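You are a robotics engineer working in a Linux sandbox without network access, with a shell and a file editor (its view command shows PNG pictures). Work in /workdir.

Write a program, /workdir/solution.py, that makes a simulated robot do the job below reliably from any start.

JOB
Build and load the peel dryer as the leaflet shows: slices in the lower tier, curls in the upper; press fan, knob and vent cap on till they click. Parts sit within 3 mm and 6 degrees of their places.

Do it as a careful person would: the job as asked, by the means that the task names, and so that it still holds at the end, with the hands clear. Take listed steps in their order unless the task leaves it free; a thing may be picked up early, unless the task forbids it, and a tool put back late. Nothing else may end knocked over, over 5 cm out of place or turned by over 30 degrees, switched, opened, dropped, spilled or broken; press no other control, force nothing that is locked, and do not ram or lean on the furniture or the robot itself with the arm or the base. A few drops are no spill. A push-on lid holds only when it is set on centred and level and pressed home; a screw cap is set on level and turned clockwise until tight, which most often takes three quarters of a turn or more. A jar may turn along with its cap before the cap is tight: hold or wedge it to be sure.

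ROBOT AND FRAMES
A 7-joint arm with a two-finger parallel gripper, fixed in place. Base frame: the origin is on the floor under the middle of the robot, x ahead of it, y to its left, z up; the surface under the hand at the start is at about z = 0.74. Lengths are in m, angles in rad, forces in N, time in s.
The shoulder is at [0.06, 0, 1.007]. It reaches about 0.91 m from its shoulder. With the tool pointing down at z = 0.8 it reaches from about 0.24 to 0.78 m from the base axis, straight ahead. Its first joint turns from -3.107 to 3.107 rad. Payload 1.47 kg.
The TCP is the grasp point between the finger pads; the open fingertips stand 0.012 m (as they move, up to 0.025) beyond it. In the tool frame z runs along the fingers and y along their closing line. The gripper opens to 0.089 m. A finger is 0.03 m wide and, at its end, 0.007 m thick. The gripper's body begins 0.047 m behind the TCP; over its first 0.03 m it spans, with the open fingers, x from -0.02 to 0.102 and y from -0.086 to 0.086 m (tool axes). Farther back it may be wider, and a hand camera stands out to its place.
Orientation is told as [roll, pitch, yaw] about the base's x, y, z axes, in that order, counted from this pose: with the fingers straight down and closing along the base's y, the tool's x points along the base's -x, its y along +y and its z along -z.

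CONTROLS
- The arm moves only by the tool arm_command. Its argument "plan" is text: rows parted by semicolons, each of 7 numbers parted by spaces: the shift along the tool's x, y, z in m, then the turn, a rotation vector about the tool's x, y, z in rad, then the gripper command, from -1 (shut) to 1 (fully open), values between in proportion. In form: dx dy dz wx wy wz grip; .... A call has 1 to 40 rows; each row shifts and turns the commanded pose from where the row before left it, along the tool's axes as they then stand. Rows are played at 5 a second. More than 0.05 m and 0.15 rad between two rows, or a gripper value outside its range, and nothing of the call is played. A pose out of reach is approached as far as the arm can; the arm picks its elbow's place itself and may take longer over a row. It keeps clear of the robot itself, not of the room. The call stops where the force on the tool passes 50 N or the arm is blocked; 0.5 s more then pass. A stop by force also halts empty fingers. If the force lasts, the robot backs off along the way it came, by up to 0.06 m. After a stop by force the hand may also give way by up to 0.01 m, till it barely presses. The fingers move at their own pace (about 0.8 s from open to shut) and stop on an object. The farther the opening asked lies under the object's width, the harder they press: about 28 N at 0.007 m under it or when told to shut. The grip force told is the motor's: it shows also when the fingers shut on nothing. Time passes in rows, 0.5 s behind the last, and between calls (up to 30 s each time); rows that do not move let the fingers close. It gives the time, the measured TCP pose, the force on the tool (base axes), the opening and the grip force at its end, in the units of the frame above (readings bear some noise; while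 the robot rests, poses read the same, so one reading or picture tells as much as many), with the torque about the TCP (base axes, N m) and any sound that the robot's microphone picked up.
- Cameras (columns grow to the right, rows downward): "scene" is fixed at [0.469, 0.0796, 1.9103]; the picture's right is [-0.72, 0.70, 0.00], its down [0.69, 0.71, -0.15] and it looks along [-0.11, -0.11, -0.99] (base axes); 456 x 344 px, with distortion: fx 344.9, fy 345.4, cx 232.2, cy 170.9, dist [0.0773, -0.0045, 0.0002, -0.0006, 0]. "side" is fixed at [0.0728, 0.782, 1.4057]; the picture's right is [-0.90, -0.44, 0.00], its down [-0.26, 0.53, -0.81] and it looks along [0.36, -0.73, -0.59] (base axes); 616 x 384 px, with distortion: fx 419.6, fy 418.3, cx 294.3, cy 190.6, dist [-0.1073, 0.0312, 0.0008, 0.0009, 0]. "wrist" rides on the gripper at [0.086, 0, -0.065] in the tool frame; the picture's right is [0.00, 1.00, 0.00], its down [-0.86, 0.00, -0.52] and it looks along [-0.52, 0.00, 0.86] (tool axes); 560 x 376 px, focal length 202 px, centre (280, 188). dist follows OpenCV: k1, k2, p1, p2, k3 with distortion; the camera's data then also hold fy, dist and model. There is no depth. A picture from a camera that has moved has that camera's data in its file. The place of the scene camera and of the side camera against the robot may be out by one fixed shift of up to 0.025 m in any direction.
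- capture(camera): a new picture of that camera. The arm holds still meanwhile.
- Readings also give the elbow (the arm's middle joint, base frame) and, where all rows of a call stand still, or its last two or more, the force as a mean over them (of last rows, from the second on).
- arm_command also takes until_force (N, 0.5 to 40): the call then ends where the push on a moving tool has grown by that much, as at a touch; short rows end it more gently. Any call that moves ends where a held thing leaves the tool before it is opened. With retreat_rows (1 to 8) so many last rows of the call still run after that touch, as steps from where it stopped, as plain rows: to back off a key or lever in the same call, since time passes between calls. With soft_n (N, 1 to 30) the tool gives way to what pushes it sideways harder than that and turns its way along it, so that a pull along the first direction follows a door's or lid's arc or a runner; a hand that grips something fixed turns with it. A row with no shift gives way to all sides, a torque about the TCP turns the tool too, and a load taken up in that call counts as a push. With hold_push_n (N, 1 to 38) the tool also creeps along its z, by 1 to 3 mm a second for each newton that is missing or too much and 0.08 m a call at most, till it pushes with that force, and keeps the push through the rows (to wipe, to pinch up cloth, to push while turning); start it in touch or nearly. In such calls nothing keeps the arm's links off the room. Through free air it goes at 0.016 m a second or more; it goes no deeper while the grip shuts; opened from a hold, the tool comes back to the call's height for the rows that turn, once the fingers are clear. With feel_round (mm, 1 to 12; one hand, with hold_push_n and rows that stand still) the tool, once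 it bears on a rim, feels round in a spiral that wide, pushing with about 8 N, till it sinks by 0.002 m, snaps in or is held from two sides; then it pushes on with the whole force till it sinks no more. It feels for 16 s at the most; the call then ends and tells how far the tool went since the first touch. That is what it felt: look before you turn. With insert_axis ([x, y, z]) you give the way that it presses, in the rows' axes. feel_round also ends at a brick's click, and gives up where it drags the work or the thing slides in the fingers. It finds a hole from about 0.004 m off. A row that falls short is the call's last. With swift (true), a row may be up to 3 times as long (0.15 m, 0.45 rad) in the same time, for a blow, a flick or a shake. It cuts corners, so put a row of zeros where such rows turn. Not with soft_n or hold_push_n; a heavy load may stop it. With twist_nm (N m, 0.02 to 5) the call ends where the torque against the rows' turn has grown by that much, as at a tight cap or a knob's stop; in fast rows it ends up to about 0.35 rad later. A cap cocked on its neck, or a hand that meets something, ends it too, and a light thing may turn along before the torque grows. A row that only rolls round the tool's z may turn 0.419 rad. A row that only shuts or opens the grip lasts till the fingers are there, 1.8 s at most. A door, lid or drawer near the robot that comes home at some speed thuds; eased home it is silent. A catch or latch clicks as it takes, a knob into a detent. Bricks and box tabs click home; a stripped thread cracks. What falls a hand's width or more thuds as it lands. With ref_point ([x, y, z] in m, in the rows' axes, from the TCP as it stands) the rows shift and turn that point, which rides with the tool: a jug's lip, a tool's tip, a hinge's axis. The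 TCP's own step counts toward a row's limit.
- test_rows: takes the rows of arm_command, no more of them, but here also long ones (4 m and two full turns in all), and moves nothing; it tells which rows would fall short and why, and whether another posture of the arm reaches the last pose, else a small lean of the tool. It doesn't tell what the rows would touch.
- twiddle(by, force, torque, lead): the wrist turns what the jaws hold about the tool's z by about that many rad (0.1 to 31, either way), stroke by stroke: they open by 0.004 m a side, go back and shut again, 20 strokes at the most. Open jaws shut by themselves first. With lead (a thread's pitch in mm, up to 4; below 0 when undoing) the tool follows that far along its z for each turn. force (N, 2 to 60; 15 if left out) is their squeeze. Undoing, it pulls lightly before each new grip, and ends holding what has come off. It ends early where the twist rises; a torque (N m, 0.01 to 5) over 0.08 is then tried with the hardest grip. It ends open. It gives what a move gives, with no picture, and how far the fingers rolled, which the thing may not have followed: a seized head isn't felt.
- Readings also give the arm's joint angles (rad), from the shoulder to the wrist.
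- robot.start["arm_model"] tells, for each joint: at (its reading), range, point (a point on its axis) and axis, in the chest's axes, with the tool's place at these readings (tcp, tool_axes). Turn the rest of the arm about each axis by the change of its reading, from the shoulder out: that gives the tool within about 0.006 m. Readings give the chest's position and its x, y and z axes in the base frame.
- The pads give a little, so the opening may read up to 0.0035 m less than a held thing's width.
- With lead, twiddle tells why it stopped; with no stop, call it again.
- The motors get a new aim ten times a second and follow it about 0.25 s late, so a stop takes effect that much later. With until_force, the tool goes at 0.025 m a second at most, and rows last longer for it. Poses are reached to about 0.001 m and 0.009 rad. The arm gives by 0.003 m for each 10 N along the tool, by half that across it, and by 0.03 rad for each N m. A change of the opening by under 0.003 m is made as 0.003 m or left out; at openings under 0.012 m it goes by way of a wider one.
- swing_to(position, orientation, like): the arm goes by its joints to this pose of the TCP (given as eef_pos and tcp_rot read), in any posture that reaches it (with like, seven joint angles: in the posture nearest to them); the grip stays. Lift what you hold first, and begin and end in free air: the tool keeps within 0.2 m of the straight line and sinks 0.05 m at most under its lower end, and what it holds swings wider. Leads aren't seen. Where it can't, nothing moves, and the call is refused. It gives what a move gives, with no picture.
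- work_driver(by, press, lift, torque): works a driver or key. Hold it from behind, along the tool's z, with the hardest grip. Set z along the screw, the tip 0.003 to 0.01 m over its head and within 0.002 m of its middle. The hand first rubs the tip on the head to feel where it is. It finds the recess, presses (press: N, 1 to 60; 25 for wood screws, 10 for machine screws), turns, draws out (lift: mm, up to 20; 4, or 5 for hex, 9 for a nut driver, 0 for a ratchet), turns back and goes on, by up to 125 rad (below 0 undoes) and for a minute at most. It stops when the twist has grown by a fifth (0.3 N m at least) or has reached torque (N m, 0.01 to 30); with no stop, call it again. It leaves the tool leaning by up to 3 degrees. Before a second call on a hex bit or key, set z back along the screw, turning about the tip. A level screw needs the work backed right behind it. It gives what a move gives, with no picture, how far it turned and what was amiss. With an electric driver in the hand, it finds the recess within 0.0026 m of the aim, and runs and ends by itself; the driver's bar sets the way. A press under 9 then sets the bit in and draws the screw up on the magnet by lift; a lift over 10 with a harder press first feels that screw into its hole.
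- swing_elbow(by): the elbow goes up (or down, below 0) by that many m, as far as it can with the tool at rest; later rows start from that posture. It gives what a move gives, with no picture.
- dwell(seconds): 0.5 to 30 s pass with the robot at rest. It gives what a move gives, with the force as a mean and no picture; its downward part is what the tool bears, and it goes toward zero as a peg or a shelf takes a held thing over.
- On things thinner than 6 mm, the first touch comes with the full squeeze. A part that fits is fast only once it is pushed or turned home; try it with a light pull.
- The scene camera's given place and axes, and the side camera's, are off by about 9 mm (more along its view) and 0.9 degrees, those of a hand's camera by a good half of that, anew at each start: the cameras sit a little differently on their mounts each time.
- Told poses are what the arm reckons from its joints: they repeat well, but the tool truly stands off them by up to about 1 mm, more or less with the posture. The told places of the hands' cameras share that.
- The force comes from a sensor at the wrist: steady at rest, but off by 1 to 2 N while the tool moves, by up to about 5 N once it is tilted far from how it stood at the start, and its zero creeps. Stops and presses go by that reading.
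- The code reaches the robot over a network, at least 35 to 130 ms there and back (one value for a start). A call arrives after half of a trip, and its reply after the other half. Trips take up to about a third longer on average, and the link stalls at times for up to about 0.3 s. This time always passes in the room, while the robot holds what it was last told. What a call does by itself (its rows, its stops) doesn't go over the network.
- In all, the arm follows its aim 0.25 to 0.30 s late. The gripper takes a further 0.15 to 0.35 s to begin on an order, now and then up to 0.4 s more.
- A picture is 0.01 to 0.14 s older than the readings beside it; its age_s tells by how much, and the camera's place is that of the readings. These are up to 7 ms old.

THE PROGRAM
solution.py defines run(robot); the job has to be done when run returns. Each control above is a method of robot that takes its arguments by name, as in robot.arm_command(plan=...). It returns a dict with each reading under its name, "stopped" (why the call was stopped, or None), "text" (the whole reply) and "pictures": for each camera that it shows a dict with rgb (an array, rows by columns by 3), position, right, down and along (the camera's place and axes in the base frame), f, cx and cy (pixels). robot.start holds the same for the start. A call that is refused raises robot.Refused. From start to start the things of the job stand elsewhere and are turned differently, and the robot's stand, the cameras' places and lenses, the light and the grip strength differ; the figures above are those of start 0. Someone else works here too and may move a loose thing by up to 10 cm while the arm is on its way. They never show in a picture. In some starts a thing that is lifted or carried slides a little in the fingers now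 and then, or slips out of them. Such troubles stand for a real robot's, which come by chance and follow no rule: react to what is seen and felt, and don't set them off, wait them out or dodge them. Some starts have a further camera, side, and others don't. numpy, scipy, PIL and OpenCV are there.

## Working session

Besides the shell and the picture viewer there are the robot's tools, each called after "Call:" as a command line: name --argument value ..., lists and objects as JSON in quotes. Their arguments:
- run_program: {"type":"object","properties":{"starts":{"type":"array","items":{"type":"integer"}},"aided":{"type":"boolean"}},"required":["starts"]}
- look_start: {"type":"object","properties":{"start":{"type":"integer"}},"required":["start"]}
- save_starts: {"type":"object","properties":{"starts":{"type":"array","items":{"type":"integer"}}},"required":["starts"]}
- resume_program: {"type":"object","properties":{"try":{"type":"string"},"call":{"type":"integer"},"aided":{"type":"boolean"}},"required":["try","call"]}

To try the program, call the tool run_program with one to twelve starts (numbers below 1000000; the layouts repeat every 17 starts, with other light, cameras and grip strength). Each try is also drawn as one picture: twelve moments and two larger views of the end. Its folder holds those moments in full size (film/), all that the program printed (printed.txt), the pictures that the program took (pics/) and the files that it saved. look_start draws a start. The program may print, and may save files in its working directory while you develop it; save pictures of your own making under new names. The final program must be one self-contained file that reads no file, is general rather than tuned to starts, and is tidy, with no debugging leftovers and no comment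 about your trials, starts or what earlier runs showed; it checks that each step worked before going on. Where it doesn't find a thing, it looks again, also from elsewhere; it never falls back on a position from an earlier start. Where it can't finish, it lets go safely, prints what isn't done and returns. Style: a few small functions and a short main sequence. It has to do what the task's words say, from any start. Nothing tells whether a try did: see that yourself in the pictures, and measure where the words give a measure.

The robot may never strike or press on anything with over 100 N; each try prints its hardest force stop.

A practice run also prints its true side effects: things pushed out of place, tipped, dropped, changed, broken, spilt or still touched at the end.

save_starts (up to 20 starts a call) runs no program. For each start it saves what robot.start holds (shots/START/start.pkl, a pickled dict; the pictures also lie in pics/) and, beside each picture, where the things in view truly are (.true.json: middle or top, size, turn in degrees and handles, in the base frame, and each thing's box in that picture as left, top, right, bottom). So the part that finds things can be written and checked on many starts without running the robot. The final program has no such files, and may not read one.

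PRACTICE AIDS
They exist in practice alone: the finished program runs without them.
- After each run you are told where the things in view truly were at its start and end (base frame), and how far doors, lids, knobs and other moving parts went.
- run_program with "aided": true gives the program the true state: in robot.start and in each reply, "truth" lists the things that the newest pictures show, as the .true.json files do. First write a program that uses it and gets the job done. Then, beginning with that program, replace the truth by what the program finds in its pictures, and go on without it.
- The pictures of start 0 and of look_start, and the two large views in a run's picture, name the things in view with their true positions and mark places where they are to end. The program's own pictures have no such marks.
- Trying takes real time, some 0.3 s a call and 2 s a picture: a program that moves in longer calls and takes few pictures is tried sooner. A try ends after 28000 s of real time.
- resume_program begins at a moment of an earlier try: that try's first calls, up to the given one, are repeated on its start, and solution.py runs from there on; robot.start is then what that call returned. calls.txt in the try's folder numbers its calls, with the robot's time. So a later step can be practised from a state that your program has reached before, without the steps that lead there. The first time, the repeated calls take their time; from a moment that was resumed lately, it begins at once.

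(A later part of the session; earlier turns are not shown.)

```bash
cd /workdir && ls && cat build.sh && wc -l src/*.py
```

```text
arm0.py
bench_at.py
build.sh
cal.pkl
cal0.pkl
cal3.pkl
data.py
debug.py
dev.py
edge.py
exp_head.py
kin.py
last.sh
lib.py
m1.py
m3.py
m5.py
mkcal.py
montage.py
mv.py
old
pics
r5.py
resume.py
runs
shots
show.py
solution.py
src
start0
step.sh
survey.pkl
t.py
t2.py
t3.py
t4.py
v
x.py
x0.py
cd /workdir; cat src/[a-z]_*.py > solution.py; [ "$1" = final ] || cat debug.py >> solution.py; python -c "import ast;ast.parse(open('solution.py').read())"
  130 src/a_geo.py
  131 src/b_kinds.py
  180 src/c_vision.py
   32 src/d_world.py
  100 src/e_arm.py
  148 src/f_bench.py
  341 src/g_job.py
 1062 total
```

```bash
cd /workdir && cat src/a_geo.py src/b_kinds.py src/c_vision.py
```

```text
"""Builds and loads the peel dryer, guided by the hand camera and by touch.

Lengths are in mm. A pose is a 4x4 matrix. The hand's frame has z up along the fingers, y along their closing
line and the camera on its -x side; a part's frame lies at the middle of its underside.
"""
from contextlib import suppress
from copy import copy
from dataclasses import dataclass
from itertools import product

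import cv2
import numpy as np
from numpy import pi, radians
from numpy.linalg import inv, norm
from scipy.optimize import least_squares
from scipy.spatial.transform import Rotation

TABLE = 740.0
SHOULDER = np.array([60.0, 0.0])


class Trouble(Exception):
    """A step did not work."""


# ---------------------------------------------------------------- geometry

def pose(x=0.0, y=0.0, z=0.0, roll=0.0, pitch=0.0, yaw=0.0):
    T = np.eye(4)
    T[:3, :3] = Rotation.from_euler("xyz", [roll, pitch, yaw]).as_matrix()
    T[:3, 3] = x, y, z
    return T


def numbers(T):
    """The six arguments of pose() that give T."""
    return np.r_[T[:3, 3], Rotation.from_matrix(T[:3, :3]).as_euler("xyz")]


def apply(T, points):
    return np.asarray(points, float) @ T[:3, :3].T + T[:3, 3]


def bearing(T):
    return np.arctan2(T[1, 3] - SHOULDER[1], T[0, 3] - SHOULDER[0])


def angle(A, B):
    return Rotation.from_matrix(A[:3, :3].T @ B[:3, :3]).magnitude()


def apart(A, B):
    return norm(A[:2, 3] - B[:2, 3])


def line(a, b, count=16):
    """Points along an edge, each followed by the edge's direction."""
    a, b = np.array(a, float), np.array(b, float)
    return np.c_[np.linspace(a, b, count + 2)[1:-1], np.tile((b - a) / norm(b - a), (count, 1))]


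def frame(x, y, z):
    corners = [(x, y, z), (-x, y, z), (-x, -y, z), (x, -y, z)]
    return np.vstack([line(a, b, int(np.clip(norm(np.subtract(a, b)) / 4, 7, 24)))
                      for a, b in zip(corners, corners[1:] + corners[:1])])


def circle(radius, z, count=40):
    a = np.arange(count) * 2 * pi / count
    return np.c_[radius * np.cos(a), radius * np.sin(a), z + 0 * a, -np.sin(a), np.cos(a), 0 * a]


def box(x0, x1, y0, y1, z0, z1):
    """A convex solid: rows of planes that are negative inside."""
    return np.c_[np.vstack([np.eye(3), -np.eye(3)]), [-x1, -y1, -z1, x0, y0, z0]]


def drum(radius, z0, z1):
    return np.vstack([np.c_[circle(1, 0, 16)[:, :3], np.full(16, -radius)], [0, 0, 1, -z1], [0, 0, -1, z0]])


def walls(outer, inner, z0, z1):
    return [box(inner, outer, -outer, outer, z0, z1) @ pose(yaw=k * pi / 2) for k in range(4)]


def moved(solids, T):
    back = inv(T)
    return [solid @ back for solid in solids]


def clearance(points, solids):
    return min((s[:, :3] @ points.T + s[:, 3:]).max(axis=0).min() for s in solids)


def hidden(points, eye, solids):
    """Which points the solids hide from the eye."""
    found = np.zeros(len(points), bool)
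    for s in solids:
        here, slope = points @ s[:, :3].T + s[:, 3] + 0.4, (eye - points) @ s[:, :3].T + 1e-9
        enter = np.where(slope < 0, -here / slope, 0).max(axis=1)
        found |= enter < np.where(slope > 0, -here / slope, 1).min(axis=1)
    return found


def fingertip(opening):
    """How far the fingertips stand beyond the grasp point."""
    return np.sqrt(55 ** 2 - (opening / 2 - 9) ** 2) - 30


def hand_solids(opening):
    """What the fingers hide from the camera."""
    low, half = -fingertip(opening), opening / 2
    finger = [box(-17, 17, half, half + 9, low - 2, 20), box(-17, 17, half, half + 16, low + 5, 45),
              box(-22, 22, half, half + 45, low + 42, 90)]
    return finger + moved(finger, pose(yaw=pi))


def shell(x0, x1, y0, y1, z0, z1, pitch):
    """Points on the faces of a box."""
    axes = [np.linspace(a, b, int((b - a) / pitch) + 2) for a, b in ((x0, x1), (y0, y1), (z0, z1))]
    points = np.array(list(product(*axes)))
    return points[((points == [x0, y0, z0]) | (points == [x1, y1, z1])).any(axis=1)]


def hand_points(opening):
    """Points on the fingers, the gripper's body and the wrist."""
    low, half = -fingertip(opening), opening / 2
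    finger = np.vstack([shell(-15, 15, half, half + 7, low, low + 7, 3.5), shell(-15, 15, half, half + 13.3, low + 7, low + 38, 6),
                        shell(-19, 19, half + 8, half + 42, low + 38, 50, 12)])
    return np.vstack([finger, finger * [1, -1, 1], shell(-102, 20, -86, 86, 47, 77, 22), shell(-55, 55, -55, 55, 77, 280, 50)])
# ---------------------------------------------------------------- the parts

def green(r, g, b):
    return g > 1.15 * np.maximum(r, b)


def blue(r, g, b):
    return (b > 1.4 * r) & (b > 1.15 * g)


def orange(r, g, b):
    return (b < 0.4 * r) & (g < 0.64 * r)


def amber(r, g, b):
    return (b < 0.6 * r) & (g > 0.62 * r) & (g < 0.88 * r) & (r > 0.6)


def yellow(r, g, b):
    return (b < 0.42 * r) & (g > 0.76 * r)


def grey(r, g, b):
    return np.minimum(np.minimum(r, g), b) > 0.7 * np.maximum(np.maximum(r, g), b)


def white(r, g, b):
    return grey(r, g, b) & (g > 0.6)


def dark(r, g, b):
    return grey(r, g, b) & (g < 0.6)


@dataclass(eq=False)
class Kind:
    """A part's looks and shape.

    rings: show only in its silhouette. patch: points of its colour, of which this share must show it.
    period: the turn after which it looks the same, 0 if it is round. tilt: the least tilt that a fit can tell.
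    """
    name: str
    edges: list
    solids: list
    colour: object
    patch: np.ndarray
    rings: list = ()
    period: float = 0.0
    count: int = 1
    share: float = 0.8
    tilt: float = 0.14

    def __post_init__(self):
        self.outline = [*self.edges, *self.rings][0]
        self.edges, self.rings = (np.vstack([np.zeros((0, 6)), *part]) for part in (self.edges, self.rings))
        points = np.vstack([self.edges, self.rings])[:, :3]
        self.radius, self.bounds = norm(points[:, :2], axis=1).max(), np.vstack([points[::3], points[::3] * [1, 1, 0]])
        self.turns = [pose(yaw=yaw) for yaw in np.arange(0, 2 * pi - 0.01, self.period or pi / 12)]


BASE = Kind("base", [np.vstack([frame(70, 70, 72), frame(64, 64, 72)]), frame(58, 58, 20.6)],
            walls(70, 64, 0, 72) + walls(64, 58, 0, 48) + [box(-70, 70, -118, -70, 0, 26), box(70, 86, -29, 29, 0, 36)],
            grey, frame(67, 67, 72), period=pi / 2)
LEAFLET = Kind("leaflet", [line((0, -210, 5), (0, 210, 5), 80), line((0, -210, 5), (153, -210, 260), 40), line((0, 210, 5), (153, 210, 260), 40)],
               [np.vstack([box(0, 200, -210, 210, 0, 260), [-0.857, 0, 0.515, -2.6]])], white, line((12, -200, 5), (12, 200, 5), 40), period=pi)
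FILTER = Kind("filter", [frame(4, 25, 54), *(line((x, y, 14), (x, y, 54), 6) for x in (4, -4) for y in (25, -25)),
                         *(line((-3.5, y, 0), (3.5, y, 0), 7) for y in (25, -25))],
              [box(-4, 4, -25, 25, 0, 54)], yellow, frame(1.5, 21, 54), period=pi)
KNOB = Kind("knob", [circle(12.5, 17)], [drum(13, 0, 17)], orange, np.vstack([circle(3, 17), circle(8, 17)]),
            rings=[circle(12.5, 17), circle(13.6, 0.5)])
FAN = Kind("fan", [circle(29.2, 1.5), circle(8.9, 20.7, 20)], [drum(9, 0, 20.7), drum(28, 0, 1.5)], blue, circle(20, 2))
GUARD = Kind("guard", [frame(63, 63, 3), circle(9, 15.5, 20)], [box(-63, 63, -63, 63, 0, 3), drum(9, 3, 15.5)], dark,
             frame(60, 60, 3), period=pi / 2, tilt=0.03)
TIER = Kind("tier", [np.vstack([frame(70, 70, 40), frame(64, 64, 40)]), circle(8, 30, 20), frame(70, 70, 6)],
            walls(70, 64, 6, 40) + [box(-64, 64, -64, 64, 0, 7), box(-60, 60, -1.5, 1.5, 7, 15), box(-1.5, 1.5, -60, 60, 7, 15), drum(8, 7, 30)],
            green, frame(67, 67, 40), period=pi / 2, count=2, tilt=0.03)
SLICE = Kind("slice", [circle(22.4, 8.2)], [drum(24.5, 0, 8)], amber, np.vstack([circle(8, 8), circle(16, 8)]),
             rings=[circle(24.3, 8), circle(24.3, 0)], count=4)
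CURL = Kind("curl", [circle(14.6, 20.3)], [drum(20, 0, 20.3)], orange, circle(18.5, 16),
            rings=[circle(np.sqrt(20.1 ** 2 - (z - 10.3) ** 2), z) for z in np.linspace(0, 20.6, 5)], count=4, share=0.4, tilt=0.23)
LID = Kind("lid", [frame(70, 70, 9.5), circle(16, 22), circle(12.4, 22)], [box(-70, 70, -70, 70, 0, 9.5), drum(16, 9, 22)], white,
           circle(14.2, 22), period=pi / 2, tilt=0.03)
CAP = Kind("cap", [], [drum(19, 9, 20)], green, circle(14.5, 20), rings=[circle(19, 17.8), circle(19, 9)])
LOOSE = [FILTER, KNOB, FAN, GUARD, TIER, SLICE, CURL, LID, CAP]


@dataclass
class Step:
    """How a part is gripped and where it goes.

    width: across the grip. tips: height of the fingertips on the part. seats: places in the base's frame.
    entry: how far above its seat the part first meets the dryer. fall: how far above its seat it is let go.
    way: the stages by which it is rocked into its opening. offsets: shifts of the fingers across the part.
    top: where it is pressed home. clicks: whether it clicks then. soft: whether it is food.
    """
    kind: Kind
    width: float
    tips: float
    seats: list
    entry: float
    fall: float = 0.0
    way: list = ()
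    offsets: tuple = (0,)
    top: tuple = ()
    clicks: bool = False
    soft: bool = False


def quarters(z):
    return [pose(x, y, z) for x in (31, -31) for y in (31, -31)]


def rocked(x, y, stages):
    """Poses that lead a part's corner (x, y) in first, from its shift (dx, dy, dz) and the part's tilt in degrees."""
    return [pose(x + dx, y + dy, dz, -radians(roll), radians(pitch)) @ pose(-x, -y) for dx, dy, dz, roll, pitch in stages]


INTO_POCKET = rocked(4, 25, [(-2, -3, 4, 5, 9), (-2, -3, -1.8, 5, 9), (0.8, -3, -2, 5, 9), (0.8, -3, -3, 5, 0),
                             (0.3, 0, -3, 5, 0), (0.3, 0, -3, 0, 0), (0.2, 0, -4.2, 0, 0)])
INTO_FRAME = rocked(63, 63, [(-3, -3, 5, 4, 4), (-3, -3, -3, 4, 4), (1.3, 1.3, -3, 4, 4), (1.2, 1.2, -3.6, 0, 0), (0, 0, -4.2, 0, 0)])

STEPS = [Step(FILTER, 8, 45, [pose(78.7, 0, 6)], 32, fall=22, way=INTO_POCKET, top=(9.6, 0, 54)),
         Step(KNOB, 27, 5, [pose(38, -97, 27)], 9, top=(0, 0, 17), clicks=True),
         Step(FAN, 18, 12, [pose(z=24.5)], 9.5, top=(0, 0, 21), clicks=True),
         Step(GUARD, 18, 5, [pose(z=48)], 24, way=INTO_FRAME),
         Step(TIER, 16, 17.5, [pose(z=66)], 6, way=INTO_FRAME),
         Step(SLICE, 49, 2.5, quarters(73), 8, fall=7, offsets=(11, -11), soft=True),
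         Step(TIER, 16, 17.5, [pose(z=100)], 6, way=INTO_FRAME),
         Step(CURL, 39.5, 6.5, quarters(107), 8, fall=3, offsets=(7, -7), soft=True),
         Step(LID, 32, 12, [pose(z=134)], 6, way=INTO_FRAME),
         Step(CAP, 38, 11, [pose(z=148)], 8, top=(0, 0, 20), clicks=True)]
# ---------------------------------------------------------------- seeing

class Camera:
    """Where the camera sits on the hand, and what white looks like to it."""
    def __init__(self):
        self.mount = pose(-86.35, 0, 64.45, pitch=radians(-31.15)) @ pose(roll=pi, yaw=pi / 2)
        self.white = np.full(3, 0.7, np.float32)


@dataclass(eq=False)
class Thing:
    kind: Kind
    pose: np.ndarray
    score: float = 1.0

    def solids(self):
        return moved(self.kind.solids, self.pose)


def sample(image, uv):
    uv = uv.astype(np.float32)
    return cv2.remap(image, uv[..., 0], uv[..., 1], cv2.INTER_CUBIC, borderMode=cv2.BORDER_REPLICATE)


def grain(image, faint=0.12):
    """Per pixel, the cosine and sine of twice the edge's direction, fading where the edge is faint."""
    soft = cv2.GaussianBlur(np.log(np.maximum(image, 0) + 0.1), (0, 0), 0.6)
    gx, gy = cv2.Sobel(soft, -1, 1, 0, scale=0.25), cv2.Sobel(soft, -1, 0, 1, scale=0.25)
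    xx, xy, yy = (gx * gx).sum(-1), (gx * gy).sum(-1), (gy * gy).sum(-1)
    return np.dstack([yy - xx, -2 * xy]) / (xx + yy + faint ** 2)[..., None]


def doubled(direction):
    angle = 2 * np.arctan2(direction[:, 1], direction[:, 0])
    return np.c_[np.cos(angle), np.sin(angle)]


class View:
    """One picture, with the hand's pose and the solids that may hide things in it."""
    def __init__(self, camera, picture, hand, solids):
        self.camera, self.hand, self.solids = camera, hand, solids
        self.image = picture["rgb"].astype(np.float32) / 255
        self.focal, self.centre = picture["f"], np.array([picture["cx"], picture["cy"]])
        self.light, self.grain = self.image ** 2.2, grain(self.image)

    def behind(self, solids):
        view = copy(self)
        view.solids = self.solids + solids
        return view

    def in_hand(self, solids):
        view = copy(self)
        view.hand, view.solids = np.eye(4), solids
        return view

    def project(self, points):
        seen = apply(inv(self.hand @ self.camera.mount), points)
        return seen[..., :2] / np.maximum(seen[..., 2:], 1) * self.focal + self.centre

    def inside(self, uv):
        return ((uv > 4) & (uv < np.array(self.image.shape[1::-1]) - 5)).all(axis=-1)

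    def colours(self, points):
        return sample(self.image, self.project(points)) / self.camera.white

    def sees(self, points, solids=()):
        eye = (self.hand @ self.camera.mount)[:3, 3]
        return self.inside(self.project(points)) & ~hidden(points, eye, [*self.solids, *solids])

    def tints(self, colour, points):
        """For each of the points that is in sight, whether it has the colour."""
        return colour(*self.colours(points[None])[0].T)[self.sees(points)]

    def trace(self, kind, T):
        """The edge points of a part at T that are in sight, their pixels and their directions."""
        edges = kind.edges[self.sees(apply(T, kind.edges[:, :3]), moved(kind.solids, T))]
        if len(kind.rings):
            hull = kind.rings[cv2.convexHull(self.project(apply(T, kind.rings[:, :3])).astype(np.float32), returnPoints=False)[:, 0], :3]
            way = np.r_[0, np.cumsum(norm(np.diff(hull, axis=0, append=hull[:1]), axis=1))]
            here, ahead, behind = (np.array([np.interp(np.arange(40) * way[-1] / 40 + shift, way[:-1], c, period=way[-1]) for c in hull.T]).T
                                   for shift in (0, 1.5, -1.5))
            edges = np.vstack([edges, np.c_[here, ahead - behind][self.sees(apply(T, here))]])
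        uv = self.project(apply(T, edges[:, :3]))
        along = self.project(apply(T, edges[:, :3] + 0.1 * edges[:, 3:])) - uv
        return edges[:, :3], uv, along / (norm(along, axis=1, keepdims=True) + 1e-9)

    def marks(self, kind, T, window):
        """Edge points of the part, the picture's strongest edge near each, and that edge's normal."""
        points, uv, along = self.trace(kind, T)
        across, steps = along[:, ::-1] * [1, -1], np.arange(-window - 1, window + 1.1, 0.25)
        if not len(uv):
            return points, uv, across
        probe = uv[:, None] + steps[:, None] * across[:, None]
        profile = sum(sample(self.light, probe + k * along[:, None]) for k in (-1, 0, 1)) / 3
        contrast = norm(profile[:, 6:] - profile[:, :-6], axis=-1)
        middle = contrast[:, 1:-1]
        peaks = np.where((middle >= contrast[:, 2:]) & (middle > contrast[:, :-2]), middle, 0)
        best = (peaks * np.exp(-(steps[4:-4] / window) ** 2)).argmax(axis=1)
        rows = np.arange(len(uv))
        a, b, c = (contrast[rows, best + k] for k in range(3))
        shift = steps[best + 4] + 0.125 * (a - c) / np.minimum(a - 2 * b + c, -1e-6)
        ok = peaks[rows, best] > 0.1 * profile.mean(axis=(1, 2))
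        return points[ok], (uv + shift[:, None] * across)[ok], across[ok]

    def search(self, kind, T, span):
        """Likely poses of a part within span of T, in T's plane, the best first."""
        cell = 1.0 if span + kind.radius < 100 else max(2.0, kind.radius / 55)
        size = int(kind.radius / cell) + 2
        axis = np.arange(-int(span / cell) - size, int(span / cell) + size + 1) * cell
        grid = apply(T, np.dstack([*np.meshgrid(axis, axis), np.full((len(axis),) * 2, kind.outline[0, 2])]))
        flat, valid = self.colours(grid), self.inside(self.project(grid))
        layers = [*np.moveaxis(grain(flat) * valid[..., None], -1, 0), kind.colour(*np.moveaxis(flat, -1, 0)) & valid]

        def response(layer, points, weights):
            kernel = np.zeros((2 * size + 1,) * 2, np.float32)
            np.add.at(kernel, tuple(np.rint(points[:, 1::-1] / cell).astype(int).T + size), weights / len(points))
            return cv2.filter2D(layer.astype(np.float32), -1, kernel, borderType=cv2.BORDER_CONSTANT)

        yaws, scores = np.arange(-kind.period / 2, kind.period / 2 + 1e-6, 2.5 * cell / kind.radius), []
        for yaw in yaws:
            turn = pose(yaw=yaw)
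            points, weights = apply(turn, kind.outline[:, :3]), doubled(apply(turn, kind.outline[:, 3:]))
            shape = response(layers[0], points, weights[:, 0]) + response(layers[1], points, weights[:, 1])
            scores.append(shape * np.minimum(0.15 + 2 * response(layers[2], apply(turn, kind.patch[:, :3]), 1), 1))
        best, found = np.max(scores, axis=0), []
        best[np.hypot(*np.meshgrid(axis, axis)) > span] = 0
        while len(found) < kind.count + 2 and best.max() > 0.15:
            row, column = np.unravel_index(best.argmax(), best.shape)
            found.append(T @ pose(axis[column], axis[row], yaw=yaws[np.argmax([s[row, column] for s in scores])]))
            cv2.circle(best, (int(column), int(row)), size, 0, -1)
        return found


def fit(kind, T, views, slack):
    """Settles a part's pose on its edges; slack tells how far each of the six numbers may be out."""
    x, slack = np.zeros(6), np.asarray(slack, float) + 1e-9
    for window in (4, 3, 2.5, 2, 1.5, 1.5):
        marks = [view.marks(kind, T @ pose(*x), window) for view in views]

        def misses(x):
            at = T @ pose(*x)
            return np.concatenate([((view.project(apply(at, points)) - uv) * across).sum(axis=1)
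                                   for view, (points, uv, across) in zip(views, marks)])

        miss, step = misses(x), np.zeros(6)
        J = np.array([misses(x + d) - miss for d in np.eye(6) * 1e-4]).T / 1e-4
        for _ in range(4):
            weighted = J.T / (1 + ((miss + J @ step) * 4 / window) ** 2)
            step = -np.linalg.solve(weighted @ J + np.diag(slack ** -2), weighted @ miss + x * slack ** -2)
        x = x + step
    return T @ pose(*x)


def support(kind, T, views):
    """How well the pictures bear out a part at T, from 0 to 1."""
    votes = []
    for view in views:
        _, uv, along = view.trace(kind, T)
        if len(uv):
            votes.extend((sample(view.grain, uv[None])[0] * doubled(along)).sum(axis=1))
    return np.sum(votes) / (len(votes) + 0.1 * len(kind.outline))


def likeness(kind, T, views, trust=0.0):
    """The support of the part's edges, scaled down as far as trust where its colour is missing."""
    tints = np.concatenate([view.tints(kind.colour, apply(T, kind.patch[:, :3])) for view in views])
    return support(kind, T, views) * min(1.0, trust + tints.sum() / (kind.share * max(len(tints), 1)))


def settle(kind, T, views, heights=(0,), trust=0.0):
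    """The best fit near T: level, tried from several heights along the line of sight, or else plainly tilted."""
    def fitted(start, tilt):
        return fit(kind, start, views, [6, 6, 6 if len(views) > 1 else 1, tilt, tilt, 0.1 * bool(kind.period)])

    ray, level = (views[0].hand @ views[0].camera.mount - T)[:3, 3], pose(*apply(T, [0, 0, 10]), yaw=numbers(T)[5])
    fits = [fitted(pose(*ray * height / ray[2]) @ level @ pose(z=-10), 0.002) for height in heights]
    rocked = [level @ pose(roll=0.4 * np.cos(a), pitch=0.4 * np.sin(a)) @ pose(z=-10) for a in np.arange(0 if kind.period else 6) * pi / 3]
    fits += [F for F in (fitted(start, kind.tilt) for start in [T, *rocked]) if F[2, 2] < np.cos(kind.tilt)]
    things = [Thing(kind, F, likeness(kind, F, views, trust)) for F in fits]
    return max(things, key=lambda thing: thing.score - 0.03 * (thing.pose[2, 2] < np.cos(kind.tilt)))
```

```bash
cd /workdir && cat src/d_world.py src/e_arm.py src/f_bench.py
```

```text
def nearest_turn(T, like, period):
    """The pose that looks the same as T and is turned most nearly as like is."""
    turn = numbers(inv(T) @ like)[5]
    return T @ pose(yaw=np.round(turn / period) * period if period else turn)


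def calibrate(camera, views, base):
    """Finds the camera's true place on the hand from views of the base, and returns the base's pose."""
    marks, mount = [], camera.mount
    for view in views:
        fits = [fit(BASE, T, [view], [9, 9, 9, 0.03, 0.03, 0.1])
                for height in (-14, -7, 0, 7, 14) for T in view.search(BASE, base @ pose(z=height), 30)[:1]]
        best = max(fits, key=lambda T: support(BASE, T, [view]), default=base)
        if support(BASE, best, [view]) > 0.7:
            marks.append((view, *view.marks(BASE, nearest_turn(best, base, BASE.period), 1.5)))
    if len(marks) < 4:
        raise Trouble("the base is not clearly seen")

    def misses(x):
        camera.mount, at = mount @ pose(*x[:6]), base @ pose(*x[6:])
        return np.concatenate([((view.project(apply(at, points)) - uv) * across).sum(axis=1) for view, points, uv, across in marks]
                              + [x / [6, 6, 9, 0.02, 0.02, 0.02, 50, 50, 0.01, 0.001, 0.001, 0.2]])

    x = least_squares(misses, np.zeros(12), x_scale="jac", loss="soft_l1", f_scale=0.4).x
    camera.mount, base = mount @ pose(*x[:6]), base @ pose(*x[6:])
    rim = np.vstack([view.colours(apply(base, BASE.patch[None, :, :3]))[0] for view, *_ in marks])
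    camera.white = camera.white * np.median(rim, axis=0)
    panel = line((-60, -95, 26), (60, -95, 26))[:, :3]
    return max((base @ pose(yaw=k * pi / 2) for k in range(4)),
               key=lambda T: sum(view.tints(white, apply(T, panel)).sum() for view, *_ in marks))


# ---------------------------------------------------------------- moving

class Arm:
    """The robot's controls in terms of hand poses, with a model of its joints."""
    TOOL = np.array([-1.0, 1.0, -1.0])

    def __init__(self, robot):
        self.robot, self.asked, self.sounds = robot, 89.0, ""
        self.model = {name: np.array(value, float) for name, value in robot.start["arm_model"].items()}
        self.read(robot.start)
        self.aim = self.hand

    def read(self, reply):
        self.hand = pose(*np.multiply(reply["eef_pos"], 1000), *reply["tcp_rot"])
        self.opening, self.squeeze = reply["opening"] * 1000, reply["grasp_force"]
        self.joints, self.force, self.stopped = np.array(reply["joint angles"]), np.array(reply["force"]), reply.get("stopped") or ""
        self.sounds += str(reply.get("heard") or "")

    def forward(self, joints):
        """The hand's pose at these joint angles, and its Jacobian."""
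        R, shift, axes, points = np.eye(3), np.array(self.robot.start["chest position"]), [], []
        for axis, point, turn in zip(self.model["axis"], self.model["point"], joints - self.model["at"]):
            axes.append(R @ axis)
            points.append(R @ point + shift)
            R = R @ cv2.Rodrigues(axis * turn)[0]
            shift = points[-1] - R @ point
        T, tcp = np.eye(4), R @ self.model["tcp"] + shift
        T[:3, :3], T[:3, 3] = R @ self.model["tool_axes"].T * self.TOOL, tcp * 1000
        return T, np.c_[np.cross(axes, tcp - points), axes].T

    def joints_for(self, T):
        """Joint angles, elbow up and well within their ranges, that reach T; None if there are none."""
        joints = np.array([bearing(T), 0.3, 0, 2.0, 0, 0.9, (bearing(T) - np.arctan2(-T[0, 1], T[1, 1])) % (2 * pi) - pi])
        for _ in range(15):
            at, J = self.forward(joints)
            miss = np.r_[(T - at)[:3, 3] / 1000, cv2.Rodrigues(T[:3, :3] @ at[:3, :3].T)[0][:, 0]]
            if np.abs(miss).max() < 1e-4:
                low, high = self.model["range"].T
                return joints if (joints > low + 0.2).all() and (joints < high - 0.2).all() and joints[1] > -0.6 and joints[3] > 0.68 else None
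            J[:, 2] = 0
            step = np.linalg.solve(J.T @ J + 1e-4 * np.eye(7), J.T @ miss)
            joints = joints + step * min(1, 0.5 / np.abs(step).max())
        return None

    def reaches(self, *poses):
        return all(self.joints_for(T) is not None for T in poses)

    def holds(self):
        return self.squeeze > 1 and self.opening > 3

    def slid(self):
        """Whether the last call ended because the held part stirred in the fingers, though they still have it."""
        if "left the tool" in self.stopped and not self.holds():
            raise Trouble("the part slipped out of the fingers")
        return "left the tool" in self.stopped

    def swing(self, T):
        for _ in range(5):
            try:
                self.read(self.robot.swing_to(position=(T[:3, 3] / 1000).tolist(), orientation=numbers(T)[3:].tolist(),
                                              like=self.joints_for(T).tolist()))
            except self.robot.Refused as refusal:
                raise Trouble("the arm cannot swing there") from refusal
            self.aim = self.hand if self.stopped else T
            if not self.slid():
                break
        if self.stopped:
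            raise Trouble(f"a swing was stopped: {self.stopped}")

    def play(self, rows, **options):
        grip = self.asked / 44.5 - 1
        self.read(self.robot.arm_command(plan="; ".join(" ".join(f"{x:.6f}" for x in (*row, grip)) for row in rows), **options))
        if self.stopped:
            self.aim = self.hand

    def move(self, T, pace=12, **options):
        """Goes straight to T, pace mm a row. Returns whether it got there unhindered."""
        rest = self.force
        for _ in range(5):
            change = inv(self.aim) @ T
            shift, turn = change[:3, 3], Rotation.from_matrix(change[:3, :3]).as_rotvec()
            count = int(np.clip(np.ceil(max(norm(shift) / pace, norm(turn) / min(0.05, pace / 80))), 1, 40))
            self.play([np.r_[Rotation.from_rotvec(-turn * k / count).apply(shift) / 1000, turn] * np.tile(self.TOOL, 2) / count
                       for k in range(count)], **options)
            if not self.slid():
                break
        if not self.stopped:
            self.aim = pose(*0.25 * (norm(self.force - rest) < 2.5 and norm(rest) < 6) * (self.hand - T)[:3, 3]) @ T
        return not self.stopped

    def grip(self, opening):
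        self.asked = float(np.clip(opening, 0, 89))
        self.play(np.zeros((3, 6)))

    def feel_round(self):
        """Pushes down lightly and circles until the held part sinks."""
        self.play(np.zeros((3, 6)), hold_push_n=9, feel_round=4, insert_axis=(self.hand[2, :3] * -self.TOOL).tolist())
        self.aim = self.hand


# ---------------------------------------------------------------- the bench

SURE = 0.45
TRUST = 0.75


class Bench:
    """What is known of the bench: the dryer so far, the loose things, and what the hand holds."""
    def __init__(self, robot):
        self.arm, self.camera = Arm(robot), Camera()
        self.base, self.built, self.loose, self.leaflet = None, [], [], []
        self.held, self.origin, self.rounds = None, None, 0

    def dryer(self, but=None):
        return moved([solid for thing in self.built if thing is not but for solid in thing.solids()], self.base) if self.built else []

    def obstacles(self, but=None):
        return self.dryer() + self.leaflet + [solid for thing in self.loose if thing is not but for solid in thing.solids()]

    def look(self):
        picture = self.arm.robot.capture(camera="wrist")["pictures"]["wrist"]
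        near = hand_solids(self.arm.opening) + (self.held.solids() if self.held else [])
        return View(self.camera, picture, self.arm.hand, moved(near, self.arm.hand) + self.leaflet)

    def travel(self, target):
        """Swings to the target by the lowest route that keeps clear of everything known."""
        arm, points = self.arm, hand_points(self.arm.opening)
        if self.held:
            points = np.vstack([points, apply(self.held.pose, self.held.kind.bounds)])
        solids = self.obstacles() + [box(-2000, 2000, -2000, 2000, 0, TABLE + 8)]

        def raised(T, height):
            options = (pose(-back * np.cos(bearing(T)), -back * np.sin(bearing(T)), max(height - T[2, 3], 0)) @ T
                       for back in (0, 40, -40, 80, -80, 120, -120, 180, 240))
            return [option for option in options if arm.reaches(option)][:1]

        def room(route):
            joints = [arm.joints] + [arm.joints_for(T) for T in route]
            return min(clearance(apply(arm.forward(q)[0], points), solids)
                       for a, b in zip(joints, joints[1:]) for q in np.linspace(a, b, int(np.abs(b - a).max() / 0.08) + 6)[1:])

        if not arm.reaches(target):
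            raise Trouble("out of reach")
        wanted, best = min(20, 0.7 * min(clearance(apply(T, points), solids) for T in (arm.hand, target))), None
        for height in (0, TABLE + 150, TABLE + 220, TABLE + 290, TABLE + 360):
            route = [via for T in (arm.hand, target) if T[2, 3] < height for via in raised(T, height)] + [target]
            best = max(best or (-np.inf,), (room(route), route), key=lambda option: option[0])
            if best[0] >= wanted:
                break
        if best[0] < min(wanted, 3):
            raise Trouble("no clear way")
        for T in best[1]:
            arm.swing(T)

    def look_from(self, poses):
        views = []
        for T in poses:
            try:
                self.travel(T)
                views.append(self.look())
            except Trouble:
                continue
        return views

    def overviews(self, azimuth):
        """Pictures of the whole bench, from other spots in each round."""
        shift, self.rounds = (0, 9, -9)[self.rounds % 3], self.rounds + 1
        spots = [(-32, 440, 0), (-26, 620, 35), (0, 540, 35), (26, 620, 35), (32, 440, 0)]
        return self.look_from(pose(yaw=azimuth + radians(turn + shift)) @ pose(reach, 0, TABLE + 320 + abs(3 * shift), pitch=radians(lean), yaw=pi)
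                              for turn, reach, lean in spots)

    def refresh(self, views, span):
        """Brings the list of loose things up to date with what these pictures show."""
        views, found = [view.behind(self.dryer()) for view in views], []
        for thing in self.loose:
            showing = [view for view in views if view.sees(apply(thing.pose, thing.kind.outline[:, :3])).mean() > 0.8]
            found.append(settle(thing.kind, thing.pose, showing, trust=TRUST) if showing else thing)
        for view, kind in product(views, LOOSE):
            for T in view.search(kind, pose(*apply(view.hand, [-50, 0, 0])[:2], TABLE + 8), span):
                known = any(thing.kind is kind and thing.score > 0.7 and apart(thing.pose, T) < 12 for thing in found)
                if not known and apart(T, self.base) > 70 and likeness(kind, T, [view]) > 0.15:
                    found.append(settle(kind, T, [view] + [other for other in views if other is not view], (0, -8, 7)))
        self.loose = []
        for thing in sorted(found, key=lambda thing: -thing.score):
            if thing.score > SURE and all(apart(thing.pose, other.pose) > min(thing.kind.radius, other.kind.radius) for other in self.loose):
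                self.loose.append(thing)

    def survey(self):
        views = self.overviews(np.arctan2(self.base[1, 3], self.base[0, 3]))
        self.refresh(views, 400)

    def begin(self):
        """Finds the base, calibrates the camera on it, and finds the leaflet and the parts."""
        start = np.arctan2(self.arm.hand[1, 3], self.arm.hand[0, 3])
        for turn in (0, 0.7, -0.7, 1.4, -1.4):
            first = self.look_from([pose(yaw=start + turn) @ pose(430, 0, TABLE + 390, pitch=radians(15), yaw=pi)])
            found = [settle(BASE, T, first) for view in first for T in view.search(BASE, pose(*view.hand[:2, 3], TABLE), 520)]
            base = max(found, key=lambda thing: thing.score, default=None)
            if base and base.score > 0.65:
                break
        else:
            raise Trouble("the base was not found")
        x, y, _, _, _, yaw = numbers(base.pose)
        far = self.overviews(np.arctan2(y, x))
        self.find_leaflet(far, pose(x, y, TABLE, yaw=bearing(base.pose)))
        near = self.look_from(pose(x, y, TABLE + height, yaw=bearing(base.pose) + radians(turn)) @ pose(25)
                              for turn, height in ((45, 260), (135, 190), (225, 260), (315, 190)))
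        self.base = calibrate(self.camera, near + first + far[::2], pose(x, y, TABLE, yaw=yaw))
        self.built = [Thing(BASE, np.eye(4))]
        self.refresh([view.behind(self.leaflet) for view in first + far], 400)

    def find_leaflet(self, views, near):
        fits = [fit(LEAFLET, T, views, [20, 20, 2, 0.005, 0.02, 0.1]) for view in views for T in view.search(LEAFLET, near, 450)[:2]]
        best = max(fits, key=lambda T: likeness(LEAFLET, T, views), default=None)
        if best is not None and likeness(LEAFLET, best, views) > 0.6:
            self.leaflet = moved(LEAFLET.solids, best)

    def track(self, views):
        """Measures anew where the dryer stands, by its topmost frame."""
        top = [thing for thing in self.built if thing.kind in (BASE, TIER, LID)][-1]
        kind, was = top.kind, pose(*self.base[:2, 3], TABLE, yaw=numbers(self.base)[5]) @ top.pose
        views, slack = [view.behind(self.dryer(but=top)) for view in views], [5, 5, 0.7, 0.002, 0.002, 0.05]
        T = fit(kind, was, views, slack)
        if likeness(kind, T, views, TRUST) < 0.6:
            starts = [nearest_turn(start, was, kind.period) for view in views for start in view.search(kind, was, 120)]
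            T = max([T] + [fit(kind, start, views, slack) for start in starts], key=lambda T: likeness(kind, T, views, TRUST))
        if likeness(kind, T, views, TRUST) < 0.4:
            raise Trouble("the dryer is not clearly seen")
        self.base = T @ inv(top.pose)

    def watch_held(self, view):
        """Measures how the held part sits in the fingers; a slide is believed only where it shows plainly."""
        kind, was, views = self.held.kind, self.held.pose, [view.in_hand(hand_solids(self.arm.opening))]
        if not self.arm.holds():
            raise Trouble(f"the {kind.name} is no longer in the fingers")
        if kind is FILTER:
            return
        turn, tilt = 0.1 * bool(kind.period), 0.01 if kind.radius > 50 else 0.002
        T = fit(kind, was, views, [2, 2, 0.1, tilt, tilt, turn])
        slid = max((fit(kind, pose(z=-drop) @ was, views, [1.5, 1.5, 4, 0.06, 0.06, turn]) for drop in (0, 3, 6, 9)),
                   key=lambda T: support(kind, T, views))
        if apart(T, was) > 2 or support(kind, slid, views) > support(kind, T, views) + 0.15:
            T = slid
        elif kind.radius < 50:
            T = pose(0.7 * (was - T)[0, 3]) @ T
        self.held = Thing(kind, T, support(kind, T, views))
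```

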